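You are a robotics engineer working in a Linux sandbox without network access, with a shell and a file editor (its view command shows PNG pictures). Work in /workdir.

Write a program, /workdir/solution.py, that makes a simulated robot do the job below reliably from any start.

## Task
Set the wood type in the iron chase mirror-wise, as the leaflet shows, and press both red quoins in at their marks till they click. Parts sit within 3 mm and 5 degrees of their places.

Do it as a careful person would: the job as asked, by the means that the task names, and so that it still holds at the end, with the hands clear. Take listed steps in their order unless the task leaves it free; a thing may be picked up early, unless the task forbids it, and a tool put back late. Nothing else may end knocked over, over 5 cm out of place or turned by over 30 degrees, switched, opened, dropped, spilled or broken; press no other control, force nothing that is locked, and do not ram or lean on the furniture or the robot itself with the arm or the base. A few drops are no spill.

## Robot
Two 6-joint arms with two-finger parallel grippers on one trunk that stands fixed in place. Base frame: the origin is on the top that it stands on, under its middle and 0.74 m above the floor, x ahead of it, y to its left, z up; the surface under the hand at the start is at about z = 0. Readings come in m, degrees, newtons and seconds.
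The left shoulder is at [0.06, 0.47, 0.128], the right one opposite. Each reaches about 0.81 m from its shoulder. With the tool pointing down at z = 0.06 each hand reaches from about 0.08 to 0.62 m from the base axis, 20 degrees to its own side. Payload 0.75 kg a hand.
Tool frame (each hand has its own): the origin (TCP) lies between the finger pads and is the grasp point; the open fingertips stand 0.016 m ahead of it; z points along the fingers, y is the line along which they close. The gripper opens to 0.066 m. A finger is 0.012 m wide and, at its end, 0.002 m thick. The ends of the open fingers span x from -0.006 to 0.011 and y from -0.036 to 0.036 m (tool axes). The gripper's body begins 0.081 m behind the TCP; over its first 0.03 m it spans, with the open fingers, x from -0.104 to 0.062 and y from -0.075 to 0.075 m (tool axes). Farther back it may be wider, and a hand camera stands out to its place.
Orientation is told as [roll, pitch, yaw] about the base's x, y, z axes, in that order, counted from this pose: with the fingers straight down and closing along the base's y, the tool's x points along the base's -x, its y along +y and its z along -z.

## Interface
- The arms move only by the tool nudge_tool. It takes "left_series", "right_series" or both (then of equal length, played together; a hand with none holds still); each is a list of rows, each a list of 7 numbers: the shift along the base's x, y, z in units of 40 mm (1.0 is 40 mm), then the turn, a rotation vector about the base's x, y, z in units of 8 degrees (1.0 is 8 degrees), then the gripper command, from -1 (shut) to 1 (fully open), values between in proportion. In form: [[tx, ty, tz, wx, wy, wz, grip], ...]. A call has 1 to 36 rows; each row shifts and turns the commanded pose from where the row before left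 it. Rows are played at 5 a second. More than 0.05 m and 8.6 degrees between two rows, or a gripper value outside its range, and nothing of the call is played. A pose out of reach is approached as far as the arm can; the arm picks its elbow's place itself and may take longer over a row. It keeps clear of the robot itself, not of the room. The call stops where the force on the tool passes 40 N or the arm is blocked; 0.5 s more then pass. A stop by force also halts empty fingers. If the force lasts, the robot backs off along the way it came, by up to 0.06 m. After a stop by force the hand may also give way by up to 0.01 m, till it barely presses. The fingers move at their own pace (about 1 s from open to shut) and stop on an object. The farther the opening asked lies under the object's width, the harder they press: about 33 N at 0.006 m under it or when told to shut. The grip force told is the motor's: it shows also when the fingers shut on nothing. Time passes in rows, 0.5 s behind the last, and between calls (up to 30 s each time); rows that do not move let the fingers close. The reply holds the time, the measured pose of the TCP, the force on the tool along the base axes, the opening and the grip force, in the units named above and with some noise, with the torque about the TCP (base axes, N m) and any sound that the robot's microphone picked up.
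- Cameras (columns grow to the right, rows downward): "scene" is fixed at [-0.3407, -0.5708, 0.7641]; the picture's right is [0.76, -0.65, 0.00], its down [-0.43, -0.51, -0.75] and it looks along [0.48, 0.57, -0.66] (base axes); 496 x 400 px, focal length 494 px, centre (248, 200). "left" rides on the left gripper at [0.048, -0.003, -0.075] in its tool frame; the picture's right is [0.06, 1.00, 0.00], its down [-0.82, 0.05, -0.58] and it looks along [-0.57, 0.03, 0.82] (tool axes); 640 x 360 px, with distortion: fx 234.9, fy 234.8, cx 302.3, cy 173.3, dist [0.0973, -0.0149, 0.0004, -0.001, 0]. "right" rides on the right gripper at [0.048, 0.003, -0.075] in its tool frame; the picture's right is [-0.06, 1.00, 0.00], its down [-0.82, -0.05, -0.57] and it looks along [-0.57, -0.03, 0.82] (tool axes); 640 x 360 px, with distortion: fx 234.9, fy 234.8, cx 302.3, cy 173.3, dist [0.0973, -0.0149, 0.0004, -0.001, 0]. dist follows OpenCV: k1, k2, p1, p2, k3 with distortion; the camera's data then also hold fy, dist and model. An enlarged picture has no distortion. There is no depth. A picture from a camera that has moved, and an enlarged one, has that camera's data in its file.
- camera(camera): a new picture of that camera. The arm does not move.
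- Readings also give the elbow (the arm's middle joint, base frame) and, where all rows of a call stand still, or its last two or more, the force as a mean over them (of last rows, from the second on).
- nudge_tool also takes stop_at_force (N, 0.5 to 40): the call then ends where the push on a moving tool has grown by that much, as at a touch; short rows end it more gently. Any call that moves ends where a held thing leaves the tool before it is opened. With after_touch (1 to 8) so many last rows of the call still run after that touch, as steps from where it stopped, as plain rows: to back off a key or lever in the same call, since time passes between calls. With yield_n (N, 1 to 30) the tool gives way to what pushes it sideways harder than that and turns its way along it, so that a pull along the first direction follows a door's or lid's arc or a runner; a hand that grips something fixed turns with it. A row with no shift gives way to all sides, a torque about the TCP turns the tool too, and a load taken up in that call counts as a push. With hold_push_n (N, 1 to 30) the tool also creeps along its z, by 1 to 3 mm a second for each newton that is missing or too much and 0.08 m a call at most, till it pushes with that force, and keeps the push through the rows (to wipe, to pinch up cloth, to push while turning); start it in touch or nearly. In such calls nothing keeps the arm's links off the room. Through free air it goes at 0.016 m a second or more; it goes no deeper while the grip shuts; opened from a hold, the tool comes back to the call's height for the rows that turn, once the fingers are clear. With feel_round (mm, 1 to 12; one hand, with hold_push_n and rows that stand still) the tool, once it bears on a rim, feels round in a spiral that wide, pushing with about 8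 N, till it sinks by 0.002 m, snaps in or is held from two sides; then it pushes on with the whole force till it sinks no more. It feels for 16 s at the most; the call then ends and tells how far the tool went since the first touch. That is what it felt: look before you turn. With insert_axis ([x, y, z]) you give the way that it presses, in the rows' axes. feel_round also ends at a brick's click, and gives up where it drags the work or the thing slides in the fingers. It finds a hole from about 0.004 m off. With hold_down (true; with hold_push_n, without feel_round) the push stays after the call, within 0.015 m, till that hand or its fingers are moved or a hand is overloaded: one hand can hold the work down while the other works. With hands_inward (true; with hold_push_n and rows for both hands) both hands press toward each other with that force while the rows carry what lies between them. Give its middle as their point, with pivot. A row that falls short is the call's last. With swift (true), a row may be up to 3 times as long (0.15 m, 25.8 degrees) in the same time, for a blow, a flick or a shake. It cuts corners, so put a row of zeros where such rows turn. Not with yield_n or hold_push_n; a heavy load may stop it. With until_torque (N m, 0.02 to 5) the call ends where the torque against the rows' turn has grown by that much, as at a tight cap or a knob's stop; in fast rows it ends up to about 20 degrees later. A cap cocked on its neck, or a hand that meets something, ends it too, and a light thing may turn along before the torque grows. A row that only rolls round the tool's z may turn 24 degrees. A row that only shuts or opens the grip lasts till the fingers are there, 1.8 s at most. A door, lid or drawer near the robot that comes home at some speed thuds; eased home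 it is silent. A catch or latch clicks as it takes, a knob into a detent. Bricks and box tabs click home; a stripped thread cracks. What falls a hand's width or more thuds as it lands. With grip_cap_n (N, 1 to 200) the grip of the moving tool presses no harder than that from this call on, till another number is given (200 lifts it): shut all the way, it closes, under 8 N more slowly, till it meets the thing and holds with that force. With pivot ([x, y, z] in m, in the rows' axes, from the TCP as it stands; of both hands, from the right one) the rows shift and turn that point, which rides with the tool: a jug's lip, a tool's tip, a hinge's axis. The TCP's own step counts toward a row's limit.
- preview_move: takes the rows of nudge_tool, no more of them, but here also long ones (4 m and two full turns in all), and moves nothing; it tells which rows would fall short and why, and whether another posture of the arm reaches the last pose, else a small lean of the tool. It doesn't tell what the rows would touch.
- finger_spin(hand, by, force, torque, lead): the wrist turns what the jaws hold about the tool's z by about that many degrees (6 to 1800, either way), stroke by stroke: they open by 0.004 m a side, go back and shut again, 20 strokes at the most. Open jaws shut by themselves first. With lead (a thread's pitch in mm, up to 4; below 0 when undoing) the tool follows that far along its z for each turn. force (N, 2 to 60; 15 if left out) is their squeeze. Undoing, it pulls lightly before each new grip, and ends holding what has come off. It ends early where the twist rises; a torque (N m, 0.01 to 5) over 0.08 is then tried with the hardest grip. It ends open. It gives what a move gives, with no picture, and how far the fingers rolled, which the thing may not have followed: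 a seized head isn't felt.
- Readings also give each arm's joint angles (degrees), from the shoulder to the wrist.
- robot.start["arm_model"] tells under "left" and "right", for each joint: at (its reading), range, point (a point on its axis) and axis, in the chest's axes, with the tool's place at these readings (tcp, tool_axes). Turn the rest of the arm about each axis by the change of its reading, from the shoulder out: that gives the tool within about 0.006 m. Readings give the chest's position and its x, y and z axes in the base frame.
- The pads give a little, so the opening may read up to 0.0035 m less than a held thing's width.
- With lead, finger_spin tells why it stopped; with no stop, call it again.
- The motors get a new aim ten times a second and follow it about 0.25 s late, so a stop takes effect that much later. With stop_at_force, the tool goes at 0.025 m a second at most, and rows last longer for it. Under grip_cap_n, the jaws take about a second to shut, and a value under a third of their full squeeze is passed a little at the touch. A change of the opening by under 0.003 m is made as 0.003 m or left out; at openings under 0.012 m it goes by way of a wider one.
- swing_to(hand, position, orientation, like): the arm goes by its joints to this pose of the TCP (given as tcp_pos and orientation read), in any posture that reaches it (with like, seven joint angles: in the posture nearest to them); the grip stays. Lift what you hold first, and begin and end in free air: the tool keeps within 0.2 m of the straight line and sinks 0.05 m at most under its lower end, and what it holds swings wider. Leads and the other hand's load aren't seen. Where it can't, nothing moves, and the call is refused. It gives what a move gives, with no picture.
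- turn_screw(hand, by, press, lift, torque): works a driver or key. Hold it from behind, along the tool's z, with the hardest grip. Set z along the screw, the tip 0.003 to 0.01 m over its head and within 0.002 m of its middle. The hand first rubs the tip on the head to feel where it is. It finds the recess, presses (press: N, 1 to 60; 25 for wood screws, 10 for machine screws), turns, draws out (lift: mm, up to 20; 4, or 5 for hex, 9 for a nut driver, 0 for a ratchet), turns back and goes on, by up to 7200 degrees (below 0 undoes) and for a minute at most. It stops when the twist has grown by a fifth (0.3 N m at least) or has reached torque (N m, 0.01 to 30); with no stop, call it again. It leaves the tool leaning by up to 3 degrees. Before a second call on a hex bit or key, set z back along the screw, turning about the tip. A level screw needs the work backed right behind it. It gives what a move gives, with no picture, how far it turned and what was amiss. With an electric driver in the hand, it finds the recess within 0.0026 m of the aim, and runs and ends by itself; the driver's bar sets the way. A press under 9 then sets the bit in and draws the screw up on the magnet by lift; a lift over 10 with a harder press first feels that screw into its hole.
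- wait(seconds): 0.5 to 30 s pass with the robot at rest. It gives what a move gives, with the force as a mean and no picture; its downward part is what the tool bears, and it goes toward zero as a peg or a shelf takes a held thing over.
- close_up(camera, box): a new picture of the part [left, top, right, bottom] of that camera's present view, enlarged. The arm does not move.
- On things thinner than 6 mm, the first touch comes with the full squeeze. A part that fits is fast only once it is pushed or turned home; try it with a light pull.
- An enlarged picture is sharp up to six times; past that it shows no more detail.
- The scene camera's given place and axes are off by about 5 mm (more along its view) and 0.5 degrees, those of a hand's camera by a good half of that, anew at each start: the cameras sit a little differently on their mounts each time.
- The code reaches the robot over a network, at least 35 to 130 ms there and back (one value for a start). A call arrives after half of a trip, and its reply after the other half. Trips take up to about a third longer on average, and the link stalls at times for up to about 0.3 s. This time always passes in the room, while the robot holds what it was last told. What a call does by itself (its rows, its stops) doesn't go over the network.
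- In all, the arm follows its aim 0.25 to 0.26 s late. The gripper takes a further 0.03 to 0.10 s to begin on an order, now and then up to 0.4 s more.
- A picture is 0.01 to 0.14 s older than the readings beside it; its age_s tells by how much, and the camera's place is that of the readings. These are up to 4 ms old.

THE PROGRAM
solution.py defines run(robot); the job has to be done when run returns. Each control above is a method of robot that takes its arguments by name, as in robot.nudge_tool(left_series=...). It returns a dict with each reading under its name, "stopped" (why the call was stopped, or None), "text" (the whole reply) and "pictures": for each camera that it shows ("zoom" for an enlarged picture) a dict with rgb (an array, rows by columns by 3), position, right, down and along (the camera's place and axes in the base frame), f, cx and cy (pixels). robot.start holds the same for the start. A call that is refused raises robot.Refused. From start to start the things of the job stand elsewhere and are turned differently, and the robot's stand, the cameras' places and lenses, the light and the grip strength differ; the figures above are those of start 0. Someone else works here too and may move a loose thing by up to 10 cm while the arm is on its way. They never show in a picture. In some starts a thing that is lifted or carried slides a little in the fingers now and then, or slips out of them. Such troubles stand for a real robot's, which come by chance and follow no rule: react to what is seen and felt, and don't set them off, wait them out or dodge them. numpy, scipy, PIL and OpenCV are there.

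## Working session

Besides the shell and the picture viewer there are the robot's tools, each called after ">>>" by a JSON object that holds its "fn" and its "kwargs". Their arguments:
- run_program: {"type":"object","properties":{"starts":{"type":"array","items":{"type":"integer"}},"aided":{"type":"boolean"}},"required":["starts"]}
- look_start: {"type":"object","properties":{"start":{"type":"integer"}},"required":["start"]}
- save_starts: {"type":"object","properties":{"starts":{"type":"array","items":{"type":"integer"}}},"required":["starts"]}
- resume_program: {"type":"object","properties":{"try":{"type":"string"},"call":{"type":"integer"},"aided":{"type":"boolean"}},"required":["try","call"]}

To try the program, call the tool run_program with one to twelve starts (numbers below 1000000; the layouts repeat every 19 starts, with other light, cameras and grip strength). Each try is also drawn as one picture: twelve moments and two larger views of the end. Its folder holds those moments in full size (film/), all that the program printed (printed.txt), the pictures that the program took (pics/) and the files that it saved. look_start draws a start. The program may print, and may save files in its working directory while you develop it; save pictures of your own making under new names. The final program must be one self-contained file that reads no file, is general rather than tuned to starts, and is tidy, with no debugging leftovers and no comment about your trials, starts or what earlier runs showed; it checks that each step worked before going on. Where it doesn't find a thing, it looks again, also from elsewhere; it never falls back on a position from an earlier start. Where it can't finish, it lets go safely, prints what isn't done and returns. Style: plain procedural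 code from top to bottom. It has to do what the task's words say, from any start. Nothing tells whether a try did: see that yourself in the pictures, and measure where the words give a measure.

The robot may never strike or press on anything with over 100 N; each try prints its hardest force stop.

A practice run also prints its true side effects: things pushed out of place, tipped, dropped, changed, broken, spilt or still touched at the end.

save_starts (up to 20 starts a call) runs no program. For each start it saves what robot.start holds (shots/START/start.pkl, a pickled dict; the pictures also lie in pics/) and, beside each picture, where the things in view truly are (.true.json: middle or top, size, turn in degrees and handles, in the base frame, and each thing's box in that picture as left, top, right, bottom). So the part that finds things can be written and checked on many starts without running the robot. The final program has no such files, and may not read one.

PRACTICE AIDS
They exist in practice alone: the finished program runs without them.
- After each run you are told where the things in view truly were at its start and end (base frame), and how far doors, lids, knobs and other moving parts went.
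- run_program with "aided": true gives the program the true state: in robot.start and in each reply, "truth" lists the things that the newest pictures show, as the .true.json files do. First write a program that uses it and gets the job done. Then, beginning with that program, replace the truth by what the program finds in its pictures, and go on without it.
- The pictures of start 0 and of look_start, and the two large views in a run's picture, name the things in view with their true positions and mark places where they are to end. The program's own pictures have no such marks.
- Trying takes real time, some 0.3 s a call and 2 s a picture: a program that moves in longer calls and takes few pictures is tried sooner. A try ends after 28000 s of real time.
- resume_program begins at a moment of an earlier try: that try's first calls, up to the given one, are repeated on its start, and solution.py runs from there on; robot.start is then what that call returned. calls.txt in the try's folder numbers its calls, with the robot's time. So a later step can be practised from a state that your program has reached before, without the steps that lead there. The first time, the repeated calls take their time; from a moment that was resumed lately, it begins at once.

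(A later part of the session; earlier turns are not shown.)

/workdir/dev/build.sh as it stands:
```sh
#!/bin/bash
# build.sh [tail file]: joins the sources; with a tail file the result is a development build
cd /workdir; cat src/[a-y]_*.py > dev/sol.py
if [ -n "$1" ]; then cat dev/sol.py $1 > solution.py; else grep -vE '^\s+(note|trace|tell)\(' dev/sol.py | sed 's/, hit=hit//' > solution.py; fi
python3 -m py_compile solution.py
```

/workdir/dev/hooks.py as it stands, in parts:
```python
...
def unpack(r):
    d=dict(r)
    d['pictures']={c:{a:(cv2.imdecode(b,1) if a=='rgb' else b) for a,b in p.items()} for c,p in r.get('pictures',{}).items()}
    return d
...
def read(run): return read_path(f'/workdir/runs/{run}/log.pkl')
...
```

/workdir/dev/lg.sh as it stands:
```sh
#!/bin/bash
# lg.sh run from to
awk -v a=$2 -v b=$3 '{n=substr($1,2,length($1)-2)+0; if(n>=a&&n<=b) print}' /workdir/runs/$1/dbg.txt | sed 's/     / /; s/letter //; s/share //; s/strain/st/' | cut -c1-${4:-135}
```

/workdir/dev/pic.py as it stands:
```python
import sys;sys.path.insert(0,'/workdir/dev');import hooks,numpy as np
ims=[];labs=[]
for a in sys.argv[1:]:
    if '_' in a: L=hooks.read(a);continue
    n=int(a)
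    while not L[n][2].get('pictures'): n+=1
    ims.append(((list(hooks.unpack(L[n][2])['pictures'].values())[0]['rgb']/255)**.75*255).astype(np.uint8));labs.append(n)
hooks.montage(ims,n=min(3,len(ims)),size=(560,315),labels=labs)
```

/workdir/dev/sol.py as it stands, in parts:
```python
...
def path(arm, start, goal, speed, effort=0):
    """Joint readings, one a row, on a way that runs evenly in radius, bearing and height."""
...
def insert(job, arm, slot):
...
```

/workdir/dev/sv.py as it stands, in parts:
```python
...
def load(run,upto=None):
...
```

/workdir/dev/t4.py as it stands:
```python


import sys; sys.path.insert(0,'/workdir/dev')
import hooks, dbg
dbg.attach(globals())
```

```bash
cd /workdir; dev/lg.sh 031_start38 505 575 170; echo; dev/lg.sh 031_start3009 520 620 170
```

```text
[505] push P 0.1 0.3 0.2 0.2 -0.1 0.1
[506] back -4.6 1.5 1.7 0.5 -0.1 0.1
[510] chase  0.94 n 208 st 0.2 | -0.5 0.5 -0.5 -0.0 -0.0 -0.0
[510] place narrow spacer 0.96 n 122 st 0.5 | -11.2 78.2 0.1 0.0 -0.1 -89.7
[510] place S 0.77 n 334 st 3.7 | -11.2 56.5 0.7 0.2 -0.0 -89.8
[510] place T 0.70 n 326 st 6.7 | -11.1 30.6 0.9 0.1 -0.5 -89.9
[510] place N 0.71 n 401 st 2.8 | -10.9 2.1 0.5 0.3 -0.3 -89.7
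[510] place I 0.78 n 274 st 5.6 | -10.8 -21.2 0.5 0.2 -0.0 -89.7
[510] place R 0.75 n 406 st 6.4 | -10.8 -43.2 0.7 0.2 -0.2 -89.7
[510] place P 0.78 n 315 st 4.6 | -10.8 -71.9 0.8 0.1 -0.2 -90.0
[510] thick reglet 53.6 -242.3 0.9 1.0 -0.2 -97.2 right cost 0.3 grip 0.0 0.0 7.5 0.0 0.0 0.0  t 1305
[514] identify thick reglet 0.74 n 415 st 1.9 | 54.3 -242.4 -0.3 -0.6 0.4 82.9
[516] second thick reglet 0.80 n 274 st 0.2 | 54.4 -242.0 -0.4 -0.5 -0.6 -97.1
[522] !! Trouble: the right arm was stopped: stopped in row 8 (right hand): the held thing left the tool; the commanded pose is now the measured one
[536] thick reglet 66.0 -242.9 6.4 -66.0 72.4 -73.5 right cost 0.0 grip 0.0 3.4 8.0 90.0 -0.0 -0.0  t 1360
[539] identify thick reglet 0.78 n 418 st 0.7 | 65.3 -242.9 6.0 -66.5 72.2 -73.9
[541] second thick reglet 0.77 n 279 st 2.0 | 65.2 -241.9 5.1 -66.4 72.3 -73.8
[545] grip thick reglet 0.93 n 217 st 0.2 | moved 0.6 -0.0 -0.0 -0.0 0.1 -0.0 | grip 0.3 3.3 8.0 90.0 -0.1 -0.1 w 14.7
[549] grip thick reglet 0.94 n 219 st 0.3 | moved -0.6 0.0 -0.0 -0.1 -0.3 -0.1 | grip 1.0 -3.2 8.0 -89.9 0.2 -0.1 w 14.7
[552] pass  0.83 n 160 st 2.2 | 5.5 2.1 -0.1 -0.0 0.2 0.0
[563] grip thick reglet 0.82 n 94 st 0.8 | moved -0.5 -0.2 -0.0 0.1 -6.4 0.3 | grip 60.0 -0.2 4.3 21.5 -0.0 178.4 w 11.7
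[574] thick reglet 104.5 -15.1 0.0 0.0 0.0 65.6 left cost 1.0 grip 0.0 0.0 7.9 15.7 -0.0 179.3  t 1444

[522] low 4.4 0.7 2.7 0.0 0.1 0.0
[523] left 0.1 0.2 4.0 0.2 0.0 -0.0
[524] down 0.1 0.3 -0.0 0.1 0.0 0.0
[529] chase  0.78 n 358 st 0.2 | -0.5 0.5 -0.4 -0.0 0.2 0.1
[530] place R 0.79 n 393 st 1.4 | -18.2 -43.7 0.4 0.2 0.2 -89.9
[532] P 144.8 373.4 0.3 -0.6 0.3 16.0 left cost 8.1 grip 0.0 0.0 11.5 21.6 -21.6 88.1 via 138.3 21.1 0.0 0.0 0.0 38.3 t 1328
[536] identify P 0.87 n 289 st 0.5 | 143.8 374.0 -0.4 -0.2 -0.2 16.2
[538] second P 0.91 n 289 st 0.1 | 143.6 374.1 -0.5 -0.2 -0.3 16.3
[543] grip P 0.85 n 241 st 23.7 | moved -4.2 -0.3 -1.3 -1.5 33.9 0.3 | grip -0.2 0.5 15.4 48.9 -46.5 80.6 w 27.0
[543] !! Trouble: a place is out of the reach of the left arm
[547] grip P 0.84 n 240 st 0.1 | moved 0.1 0.0 0.3 -0.2 0.1 -0.0 | grip -0.2 0.8 15.2 49.1 -46.5 80.7 w 27.0
[552] P 262.5 161.3 21.0 -89.6 10.0 -10.0 left cost 12.8 grip 0.0 -8.0 11.5 42.1 42.1 -82.7 via 109.5 76.3 0.0 0.0 0.0 156.6 t 1368
[556] identify P 0.79 n 323 st 1.0 | 261.7 161.5 20.1 -89.1 9.8 -10.0
[558] second P 0.78 n 225 st 0.7 | 261.8 161.2 19.7 -89.0 9.7 -10.1
[562] grip P 0.79 n 212 st 1.0 | moved 1.0 0.0 0.6 -0.0 -0.3 0.4 | grip -0.0 -6.7 12.3 42.3 42.5 -82.9 w 26.7
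[565] grip P 0.86 n 203 st 0.1 | moved 0.0 -0.1 0.1 0.0 -0.0 0.1 | grip 0.0 -6.6 12.2 42.3 42.6 -83.0 w 26.7
[573] P 110.0 76.2 0.0 0.0 0.0 156.6 right cost 0.6 grip 0.0 0.0 11.4 0.0 -10.0 0.0  t 1405
[577] identify P 0.88 n 371 st 2.4 | 108.2 72.1 0.7 0.1 0.2 157.1
[579] second P 0.93 n 371 st 0.1 | 108.1 72.0 0.7 0.2 0.2 157.1
[584] grip P 0.90 n 297 st 0.4 | moved 0.4 0.1 0.8 -0.1 0.1 -0.1 | grip 0.4 -0.1 11.1 0.1 -10.1 0.1 w 41.2
[586] grip P 0.85 n 297 st 0.1 | moved -0.0 0.0 -0.0 0.1 -0.3 -0.0 | grip 0.4 -0.1 11.1 -0.0 -9.8 0.1 w 41.2
[587] chase  0.65 n 402 st 0.9 | -0.3 0.1 -0.6 -0.2 0.5 0.1
[590] low 2.8 -0.6 13.6 0.0 0.1 -0.1
[591] left -0.1 -1.5 14.3 -0.1 -0.3 0.1
[592] down 0.5 -1.1 0.1 -0.2 -0.1 0.2
[597] chase  0.63 n 538 st 1.2 | -0.1 0.1 -0.0 -0.1 0.6 0.1
[598] place P 0.86 n 281 st 1.2 | -19.7 -71.9 -0.1 0.3 0.1 -90.0
[601] chase  0.60 n 337 st 0.2 | -0.4 0.3 0.8 -0.0 0.0 -0.1
[607] push narrow spacer 0.5 1.3 -0.6 -0.0 -0.1 0.1
[608] back -4.2 0.4 -0.0 -0.1 -0.2 0.1
[612] push S 0.4 2.3 0.5 0.2 -0.1 -0.0
[613] back -4.8 2.9 1.5 0.2 0.1 -0.0
[617] push T 0.3 0.7 0.5 0.2 0.0 -0.2
[618] back -5.3 1.3 3.5 0.1 0.0 0.0
```

```bash
cd /workdir; python3 - <<'E'
import sys;sys.path.insert(0,'dev')
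import hooks,numpy as np
L=hooks.read('031_start3009')
for n in range(533,546):
    name,k,r=L[n]
    rows=k.get('left_series') or []
    print(n,name,len(rows),np.round(np.sum(rows,0)[:6]*(40,40,40,8,8,8),1) if rows else '',r.get('left_tcp_pos'),r.get('left_orientation'),r.get('left_wrist_force'),r.get('left_width'),r.get('left_joint angles'),r.get('heard'))
E
python3 dev/pic.py 031_start3009 535 538 542 543
```

```text
533 nudge_tool 0  [0.3455, 0.4411, 0.1675] [-1.4, -1.6, -3.7] [0.9, -0.4, 0.0] 0.066 [4.9, -13.3, 0.0, 116.2, 1.4, 75.6, 0.8] None
534 nudge_tool 20 [-199.8  -86.  -102.5   17.3   20.7  -69.1] [0.1456, 0.3576, 0.0686] [-1.0, 25.5, -73.0] [2.1, -2.0, -0.4] 0.066 [59.5, -13.4, 0.0, 141.4, -4.9, 77.2, -11.1] None
535 camera 0  None None None None None None
536 close_up 0  None None None None None None
537 nudge_tool 6 [ -0.8   0.4 -26.3   0.5  -0.6   0.5] [0.1463, 0.3569, 0.0426] [-0.3, 25.4, -72.7] [2.7, -2.2, 0.8] 0.0418 [59.9, -9.1, 0.0, 143.7, -5.5, 70.4, -9.8] None
538 close_up 0  None None None None None None
539 nudge_tool 7 [ -0.1   0.4 -20.3   0.1  -0.1   0.3] [0.145, 0.3595, 0.0229] [-0.1, 25.8, -72.3] [1.4, -1.5, -2.5] 0.0418 [60.0, -5.5, 0.0, 145.5, -5.7, 65.5, -8.8] None
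540 nudge_tool 5 [-0.5 -0.5 -0.4 -0.1  0.1  0. ] [0.1455, 0.358, 0.0213] [-0.1, 25.5, -72.4] [1.8, -1.5, 0.8] 0.0418 [60.1, -5.3, 0.0, 145.5, -5.7, 64.9, -8.8] None
541 nudge_tool 1 [ 0.  0.  0.  0. -0. -0.] [0.1456, 0.358, 0.0213] [-0.1, 25.5, -72.4] [-0.1, 0.1, -0.6] 0.0267 [60.1, -5.3, 0.0, 145.5, -5.7, 64.9, -8.8] None
542 nudge_tool 8 [ 0.2  0.7 45.1 -0.1  0.3 -0.3] [0.1467, 0.3558, 0.0656] [-0.2, 25.0, -72.7] [-1.0, 1.1, -3.8] 0.027 [60.0, -13.1, 0.0, 141.7, -5.3, 76.0, -10.3] None
543 close_up 0  None None None None None None
544 nudge_tool 5 [ 0.4 -2.2  4.8 -0.4 -0.3 -0.3] [0.1464, 0.3539, 0.0704] [-0.1, 24.9, -72.8] [2.9, -3.8, -3.3] 0.027 [60.4, -13.6, 0.0, 141.0, -5.2, 77.1, -10.2] None
545 nudge_tool 17 [ 126.8 -178.7   18.2  -58.6   -2.   -19.6] [0.2725, 0.1782, 0.0831] [-0.5, -29.5, -101.8] [-0.8, 1.5, -1.9] 0.027 [39.9, -0.1, 0.0, 124.9, 36.7, 47.1, -85.6] None
```

View /workdir/view/a.png

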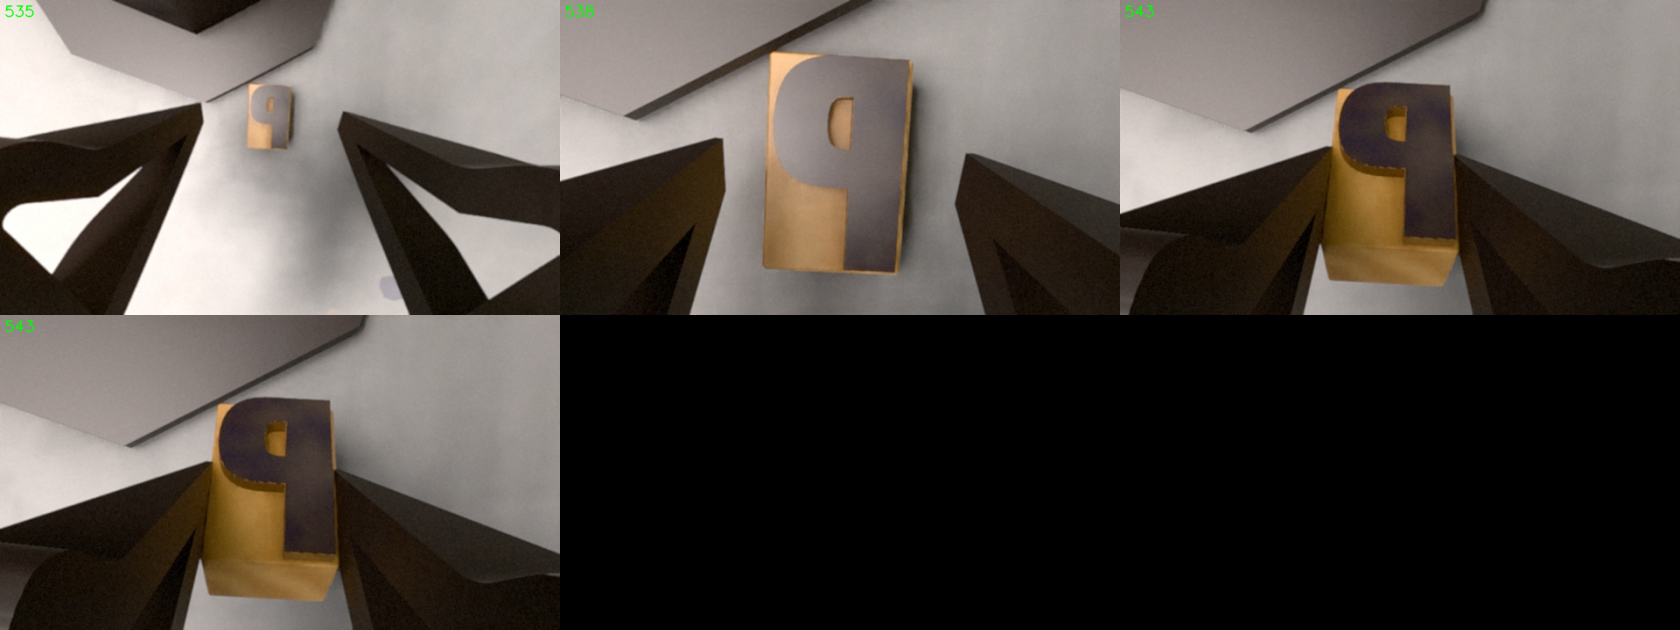

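```bash
cd /workdir; ls shots | tr '\n' ' '; echo; ls dev | tr '\n' ' '; ls shots/$(ls shots | head -1) shots/$(ls shots | head -1)/pics
```

```text
0 1 10 11 12 13 14 15 16 17 18 2 3 4 5 6 7 8 9 
__pycache__ an1.py an2.py an3.py an4.py b5.pkl b6.pkl band.py band2.py build.sh bundle.py bundle2.py c1.py c2.py c3.py c4.py c5.py c6.py cases.py chasefit.py cov.py cov2.py cov3.py cs.py d14.py dbg.py dn.py e1.py f1.pkl f1.py f2.pkl f2.py f3.py f4.py f5.py f6.py f7.py finger.py finger2.py fits5.pkl g1.pkl g1.py g2.pkl g2.py g3.pkl g3.py g4.py grid.py hooks.py j13.pkl kinfit.py l1.py lf.py lg.sh lib0.py m1.py masks.pkl mf.py mont.py ok.py old13.py p1.py p2.py p3.py pic.py r1.py r10.py r11.py r12.py r13.py r14.py r2.py r3.py r4.py r5.py r6.py r7.py r8.py r9.py rd.py sol.py st1.py st2.py st3.py st4.py stiff.py sub.py sv.py t1.py t2.py t3.py t4.py t5.py t6.py t7.py t8.py t9.py vis.py shots/0:
pics
start.pkl

shots/0/pics:
000_left.json
000_left.png
000_left.true.json
000_right.json
000_right.png
000_right.true.json
000_scene.json
000_scene.png
000_scene.true.json
```

>>> {"fn": "save_starts", "kwargs": {"starts": [4000,4001,4002,4003,4004,4005,4006,4007,4008,4009,4010,4011,4012,4013,4014,4015,4016,4017,4018,4019]}}

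```text
shots/4000: start.pkl, pics/000_scene.true.json, pics/000_right.true.json, pics/000_left.true.json
shots/4001: start.pkl, pics/000_scene.true.json, pics/000_right.true.json, pics/000_left.true.json
shots/4002: start.pkl, pics/000_scene.true.json, pics/000_right.true.json, pics/000_left.true.json
shots/4003: start.pkl, pics/000_scene.true.json, pics/000_right.true.json, pics/000_left.true.json
shots/4004: start.pkl, pics/000_scene.true.json, pics/000_right.true.json, pics/000_left.true.json
shots/4005: start.pkl, pics/000_scene.true.json, pics/000_right.true.json, pics/000_left.true.json
shots/4006: start.pkl, pics/000_scene.true.json, pics/000_right.true.json, pics/000_left.true.json
shots/4007: start.pkl, pics/000_scene.true.json, pics/000_right.true.json, pics/000_left.true.json
shots/4008: start.pkl, pics/000_scene.true.json, pics/000_right.true.json, pics/000_left.true.json
shots/4009: start.pkl, pics/000_scene.true.json, pics/000_right.true.json, pics/000_left.true.json
shots/4010: start.pkl, pics/000_scene.true.json, pics/000_right.true.json, pics/000_left.true.json
shots/4011: start.pkl, pics/000_scene.true.json, pics/000_right.true.json, pics/000_left.true.json
shots/4012: start.pkl, pics/000_scene.true.json, pics/000_right.true.json, pics/000_left.true.json
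shots/4013: start.pkl, pics/000_scene.true.json, pics/000_right.true.json, pics/000_left.true.json
shots/4014: start.pkl, pics/000_scene.true.json, pics/000_right.true.json, pics/000_left.true.json
shots/4015: start.pkl, pics/000_scene.true.json, pics/000_right.true.json, pics/000_left.true.json
shots/4016: start.pkl, pics/000_scene.true.json, pics/000_right.true.json, pics/000_left.true.json
shots/4017: start.pkl, pics/000_scene.true.json, pics/000_right.true.json, pics/000_left.true.json
shots/4018: start.pkl, pics/000_scene.true.json, pics/000_right.true.json, pics/000_left.true.json
shots/4019: start.pkl, pics/000_scene.true.json, pics/000_right.true.json, pics/000_left.true.json
```

>>> {"fn": "save_starts", "kwargs": {"starts": [4020,4021,4022,4023,4024,4025,4026,4027,4028,4029,4030,4031,4032,4033,4034,4035,4036,4037,4038,4039]}}

```text
shots/4020: start.pkl, pics/000_scene.true.json, pics/000_right.true.json, pics/000_left.true.json
shots/4021: start.pkl, pics/000_scene.true.json, pics/000_right.true.json, pics/000_left.true.json
shots/4022: start.pkl, pics/000_scene.true.json, pics/000_right.true.json, pics/000_left.true.json
shots/4023: start.pkl, pics/000_scene.true.json, pics/000_right.true.json, pics/000_left.true.json
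shots/4024: start.pkl, pics/000_scene.true.json, pics/000_right.true.json, pics/000_left.true.json
shots/4025: start.pkl, pics/000_scene.true.json, pics/000_right.true.json, pics/000_left.true.json
shots/4026: start.pkl, pics/000_scene.true.json, pics/000_right.true.json, pics/000_left.true.json
shots/4027: start.pkl, pics/000_scene.true.json, pics/000_right.true.json, pics/000_left.true.json
shots/4028: start.pkl, pics/000_scene.true.json, pics/000_right.true.json, pics/000_left.true.json
shots/4029: start.pkl, pics/000_scene.true.json, pics/000_right.true.json, pics/000_left.true.json
shots/4030: start.pkl, pics/000_scene.true.json, pics/000_right.true.json, pics/000_left.true.json
shots/4031: start.pkl, pics/000_scene.true.json, pics/000_right.true.json, pics/000_left.true.json
shots/4032: start.pkl, pics/000_scene.true.json, pics/000_right.true.json, pics/000_left.true.json
shots/4033: start.pkl, pics/000_scene.true.json, pics/000_right.true.json, pics/000_left.true.json
shots/4034: start.pkl, pics/000_scene.true.json, pics/000_right.true.json, pics/000_left.true.json
shots/4035: start.pkl, pics/000_scene.true.json, pics/000_right.true.json, pics/000_left.true.json
shots/4036: start.pkl, pics/000_scene.true.json, pics/000_right.true.json, pics/000_left.true.json
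shots/4037: start.pkl, pics/000_scene.true.json, pics/000_right.true.json, pics/000_left.true.json
shots/4038: start.pkl, pics/000_scene.true.json, pics/000_right.true.json, pics/000_left.true.json
shots/4039: start.pkl, pics/000_scene.true.json, pics/000_right.true.json, pics/000_left.true.json
```

>>> {"fn": "save_starts", "kwargs": {"starts": [4040,4041,4042,4043,4044,4045,4046,4047,4048,4049,4050,4051,4052,4053,4054,4055,4056,4057,4058,4059]}}

```text
shots/4040: start.pkl, pics/000_scene.true.json, pics/000_right.true.json, pics/000_left.true.json
shots/4041: start.pkl, pics/000_scene.true.json, pics/000_right.true.json, pics/000_left.true.json
shots/4042: start.pkl, pics/000_scene.true.json, pics/000_right.true.json, pics/000_left.true.json
shots/4043: start.pkl, pics/000_scene.true.json, pics/000_right.true.json, pics/000_left.true.json
shots/4044: start.pkl, pics/000_scene.true.json, pics/000_right.true.json, pics/000_left.true.json
shots/4045: start.pkl, pics/000_scene.true.json, pics/000_right.true.json, pics/000_left.true.json
shots/4046: start.pkl, pics/000_scene.true.json, pics/000_right.true.json, pics/000_left.true.json
shots/4047: start.pkl, pics/000_scene.true.json, pics/000_right.true.json, pics/000_left.true.json
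shots/4048: start.pkl, pics/000_scene.true.json, pics/000_right.true.json, pics/000_left.true.json
shots/4049: start.pkl, pics/000_scene.true.json, pics/000_right.true.json, pics/000_left.true.json
shots/4050: start.pkl, pics/000_scene.true.json, pics/000_right.true.json, pics/000_left.true.json
shots/4051: start.pkl, pics/000_scene.true.json, pics/000_right.true.json, pics/000_left.true.json
shots/4052: start.pkl, pics/000_scene.true.json, pics/000_right.true.json, pics/000_left.true.json
shots/4053: start.pkl, pics/000_scene.true.json, pics/000_right.true.json, pics/000_left.true.json
shots/4054: start.pkl, pics/000_scene.true.json, pics/000_right.true.json, pics/000_left.true.json
shots/4055: start.pkl, pics/000_scene.true.json, pics/000_right.true.json, pics/000_left.true.json
shots/4056: start.pkl, pics/000_scene.true.json, pics/000_right.true.json, pics/000_left.true.json
shots/4057: start.pkl, pics/000_scene.true.json, pics/000_right.true.json, pics/000_left.true.json
shots/4058: start.pkl, pics/000_scene.true.json, pics/000_right.true.json, pics/000_left.true.json
shots/4059: start.pkl, pics/000_scene.true.json, pics/000_right.true.json, pics/000_left.true.json
```

>>> {"fn": "save_starts", "kwargs": {"starts": [4060,4061,4062,4063,4064,4065,4066,4067,4068,4069,4070,4071,4072,4073,4074,4075,4076,4077,4078,4079]}}

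```text
shots/4060: start.pkl, pics/000_scene.true.json, pics/000_right.true.json, pics/000_left.true.json
shots/4061: start.pkl, pics/000_scene.true.json, pics/000_right.true.json, pics/000_left.true.json
shots/4062: start.pkl, pics/000_scene.true.json, pics/000_right.true.json, pics/000_left.true.json
shots/4063: start.pkl, pics/000_scene.true.json, pics/000_right.true.json, pics/000_left.true.json
shots/4064: start.pkl, pics/000_scene.true.json, pics/000_right.true.json, pics/000_left.true.json
shots/4065: start.pkl, pics/000_scene.true.json, pics/000_right.true.json, pics/000_left.true.json
shots/4066: start.pkl, pics/000_scene.true.json, pics/000_right.true.json, pics/000_left.true.json
shots/4067: start.pkl, pics/000_scene.true.json, pics/000_right.true.json, pics/000_left.true.json
shots/4068: start.pkl, pics/000_scene.true.json, pics/000_right.true.json, pics/000_left.true.json
shots/4069: start.pkl, pics/000_scene.true.json, pics/000_right.true.json, pics/000_left.true.json
shots/4070: start.pkl, pics/000_scene.true.json, pics/000_right.true.json, pics/000_left.true.json
shots/4071: start.pkl, pics/000_scene.true.json, pics/000_right.true.json, pics/000_left.true.json
shots/4072: start.pkl, pics/000_scene.true.json, pics/000_right.true.json, pics/000_left.true.json
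shots/4073: start.pkl, pics/000_scene.true.json, pics/000_right.true.json, pics/000_left.true.json
shots/4074: start.pkl, pics/000_scene.true.json, pics/000_right.true.json, pics/000_left.true.json
shots/4075: start.pkl, pics/000_scene.true.json, pics/000_right.true.json, pics/000_left.true.json
shots/4076: start.pkl, pics/000_scene.true.json, pics/000_right.true.json, pics/000_left.true.json
shots/4077: start.pkl, pics/000_scene.true.json, pics/000_right.true.json, pics/000_left.true.json
shots/4078: start.pkl, pics/000_scene.true.json, pics/000_right.true.json, pics/000_left.true.json
shots/4079: start.pkl, pics/000_scene.true.json, pics/000_right.true.json, pics/000_left.true.json
```

>>> {"fn": "save_starts", "kwargs": {"starts": [4080,4081,4082,4083,4084,4085,4086,4087,4088,4089,4090,4091,4092,4093,4094,4095,4096,4097,4098,4099]}}

```text
shots/4080: start.pkl, pics/000_scene.true.json, pics/000_right.true.json, pics/000_left.true.json
shots/4081: start.pkl, pics/000_scene.true.json, pics/000_right.true.json, pics/000_left.true.json
shots/4082: start.pkl, pics/000_scene.true.json, pics/000_right.true.json, pics/000_left.true.json
shots/4083: start.pkl, pics/000_scene.true.json, pics/000_right.true.json, pics/000_left.true.json
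shots/4084: start.pkl, pics/000_scene.true.json, pics/000_right.true.json, pics/000_left.true.json
shots/4085: start.pkl, pics/000_scene.true.json, pics/000_right.true.json, pics/000_left.true.json
shots/4086: start.pkl, pics/000_scene.true.json, pics/000_right.true.json, pics/000_left.true.json
shots/4087: start.pkl, pics/000_scene.true.json, pics/000_right.true.json, pics/000_left.true.json
shots/4088: start.pkl, pics/000_scene.true.json, pics/000_right.true.json, pics/000_left.true.json
shots/4089: start.pkl, pics/000_scene.true.json, pics/000_right.true.json, pics/000_left.true.json
shots/4090: start.pkl, pics/000_scene.true.json, pics/000_right.true.json, pics/000_left.true.json
shots/4091: start.pkl, pics/000_scene.true.json, pics/000_right.true.json, pics/000_left.true.json
shots/4092: start.pkl, pics/000_scene.true.json, pics/000_right.true.json, pics/000_left.true.json
shots/4093: start.pkl, pics/000_scene.true.json, pics/000_right.true.json, pics/000_left.true.json
shots/4094: start.pkl, pics/000_scene.true.json, pics/000_right.true.json, pics/000_left.true.json
shots/4095: start.pkl, pics/000_scene.true.json, pics/000_right.true.json, pics/000_left.true.json
shots/4096: start.pkl, pics/000_scene.true.json, pics/000_right.true.json, pics/000_left.true.json
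shots/4097: start.pkl, pics/000_scene.true.json, pics/000_right.true.json, pics/000_left.true.json
shots/4098: start.pkl, pics/000_scene.true.json, pics/000_right.true.json, pics/000_left.true.json
shots/4099: start.pkl, pics/000_scene.true.json, pics/000_right.true.json, pics/000_left.true.json
```

```bash
cd /workdir; cat > dev/r15.py <<'E'
import sys;sys.path.insert(0,'/workdir/dev')
import hooks,numpy as np,cv2,pickle,glob
def metrics(start):
    out=[]
    for c in ('left','right'):
        im=start['pictures'][c]['rgb'].astype(np.float32);t=im[5:100,180:460]
        g=t.mean(2);med=np.median(t.reshape(-1,3),0)
        noise=1.48*np.median(abs(g-cv2.medianBlur(g,5)))
        G=im.mean(2)[100:360];s=np.hypot(cv2.Sobel(G,-1,1,0),cv2.Sobel(G,-1,0,1))/8
        rng=cv2.dilate(G,np.ones((9,9)))-cv2.erode(G,np.ones((9,9)));m=(rng>70)&(s==cv2.dilate(s,np.ones((3,3))))&(s>0.15*rng)
        out.append((med.mean(),np.log(med[0]/med[2]),np.log(med[1]**2/med[0]/med[2])/2,noise,np.median((s/np.maximum(rng,1))[m])))
    return np.array(out)
M={}
for d in glob.glob('/workdir/shots/4???'): M[int(d.split('/')[-1])]=metrics(pickle.load(open(d+'/start.pkl','rb')))
K={}
for d in glob.glob('/workdir/runs/0[23][019]_*'):
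    try: K[int(d.split('start')[1])]=metrics(hooks.unpack(pickle.load(open(d+'/log.pkl','rb'))[2]))
    except Exception as e: pass
for i,name in enumerate(('bright','warm','green','noise','sharp')):
    for lab,D in (('new',M),('run',K)):
        lo=sorted((round(float(v[:,i].min()),3),k) for k,v in D.items());hi=sorted((round(float(v[:,i].max()),3),k) for k,v in D.items())
        print(name,lab,lo[:4],hi[-4:])
E
python3 dev/r15.py
```

```text
bright new [(97.667, 4062), (116.667, 4007), (117.0, 4018), (117.333, 4078)] [(210.0, 4025), (215.333, 4091), (216.333, 4066), (238.0, 4074)]
bright run [(109.667, 2008), (122.0, 3009), (122.333, 1012), (125.0, 3001)] [(204.333, 1030), (207.333, 3008), (209.333, 6), (231.0, 1025)]
warm new [(-0.228, 4040), (-0.208, 4065), (-0.143, 4053), (-0.136, 4037)] [(0.179, 4029), (0.196, 4078), (0.236, 4061), (0.239, 4085)]
warm run [(-0.145, 2003), (-0.125, 3006), (-0.107, 3003), (-0.081, 1012)] [(0.101, 3007), (0.114, 3), (0.157, 7), (0.172, 1008)]
green new [(-0.02, 4085), (-0.019, 4054), (-0.019, 4055), (-0.017, 4049)] [(0.044, 4039), (0.052, 4067), (0.063, 4065), (0.077, 4054)]
green run [(-0.031, 3008), (-0.018, 1003), (-0.017, 1021), (-0.016, 3003)] [(0.042, 0), (0.043, 3005), (0.047, 2004), (0.054, 38)]
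noise new [(0.493, 4000), (0.493, 4001), (0.493, 4003), (0.493, 4004)] [(1.973, 4089), (1.973, 4092), (2.467, 4022), (2.467, 4098)]
noise run [(0.493, 1), (0.493, 3), (0.493, 4), (0.493, 7)] [(1.973, 3010), (2.467, 8), (2.467, 3004), (2.467, 3005)]
sharp new [(0.3, 4035), (0.303, 4027), (0.304, 4025), (0.305, 4056)] [(0.457, 4013), (0.459, 4041), (0.461, 4066), (0.471, 4082)]
sharp run [(0.309, 3001), (0.312, 1043), (0.323, 2001), (0.323, 2005)] [(0.452, 4), (0.455, 0), (0.461, 1021), (0.463, 1030)]
```

```bash
cd /workdir; dev/build.sh dev/t4.py; grep -c WHITE solution.py; rm -rf runs/0[01]*_start*/pics; df -h /workdir | tail -1
```

```text
3
/dev/vda        252G   14G   68G  17% /
```

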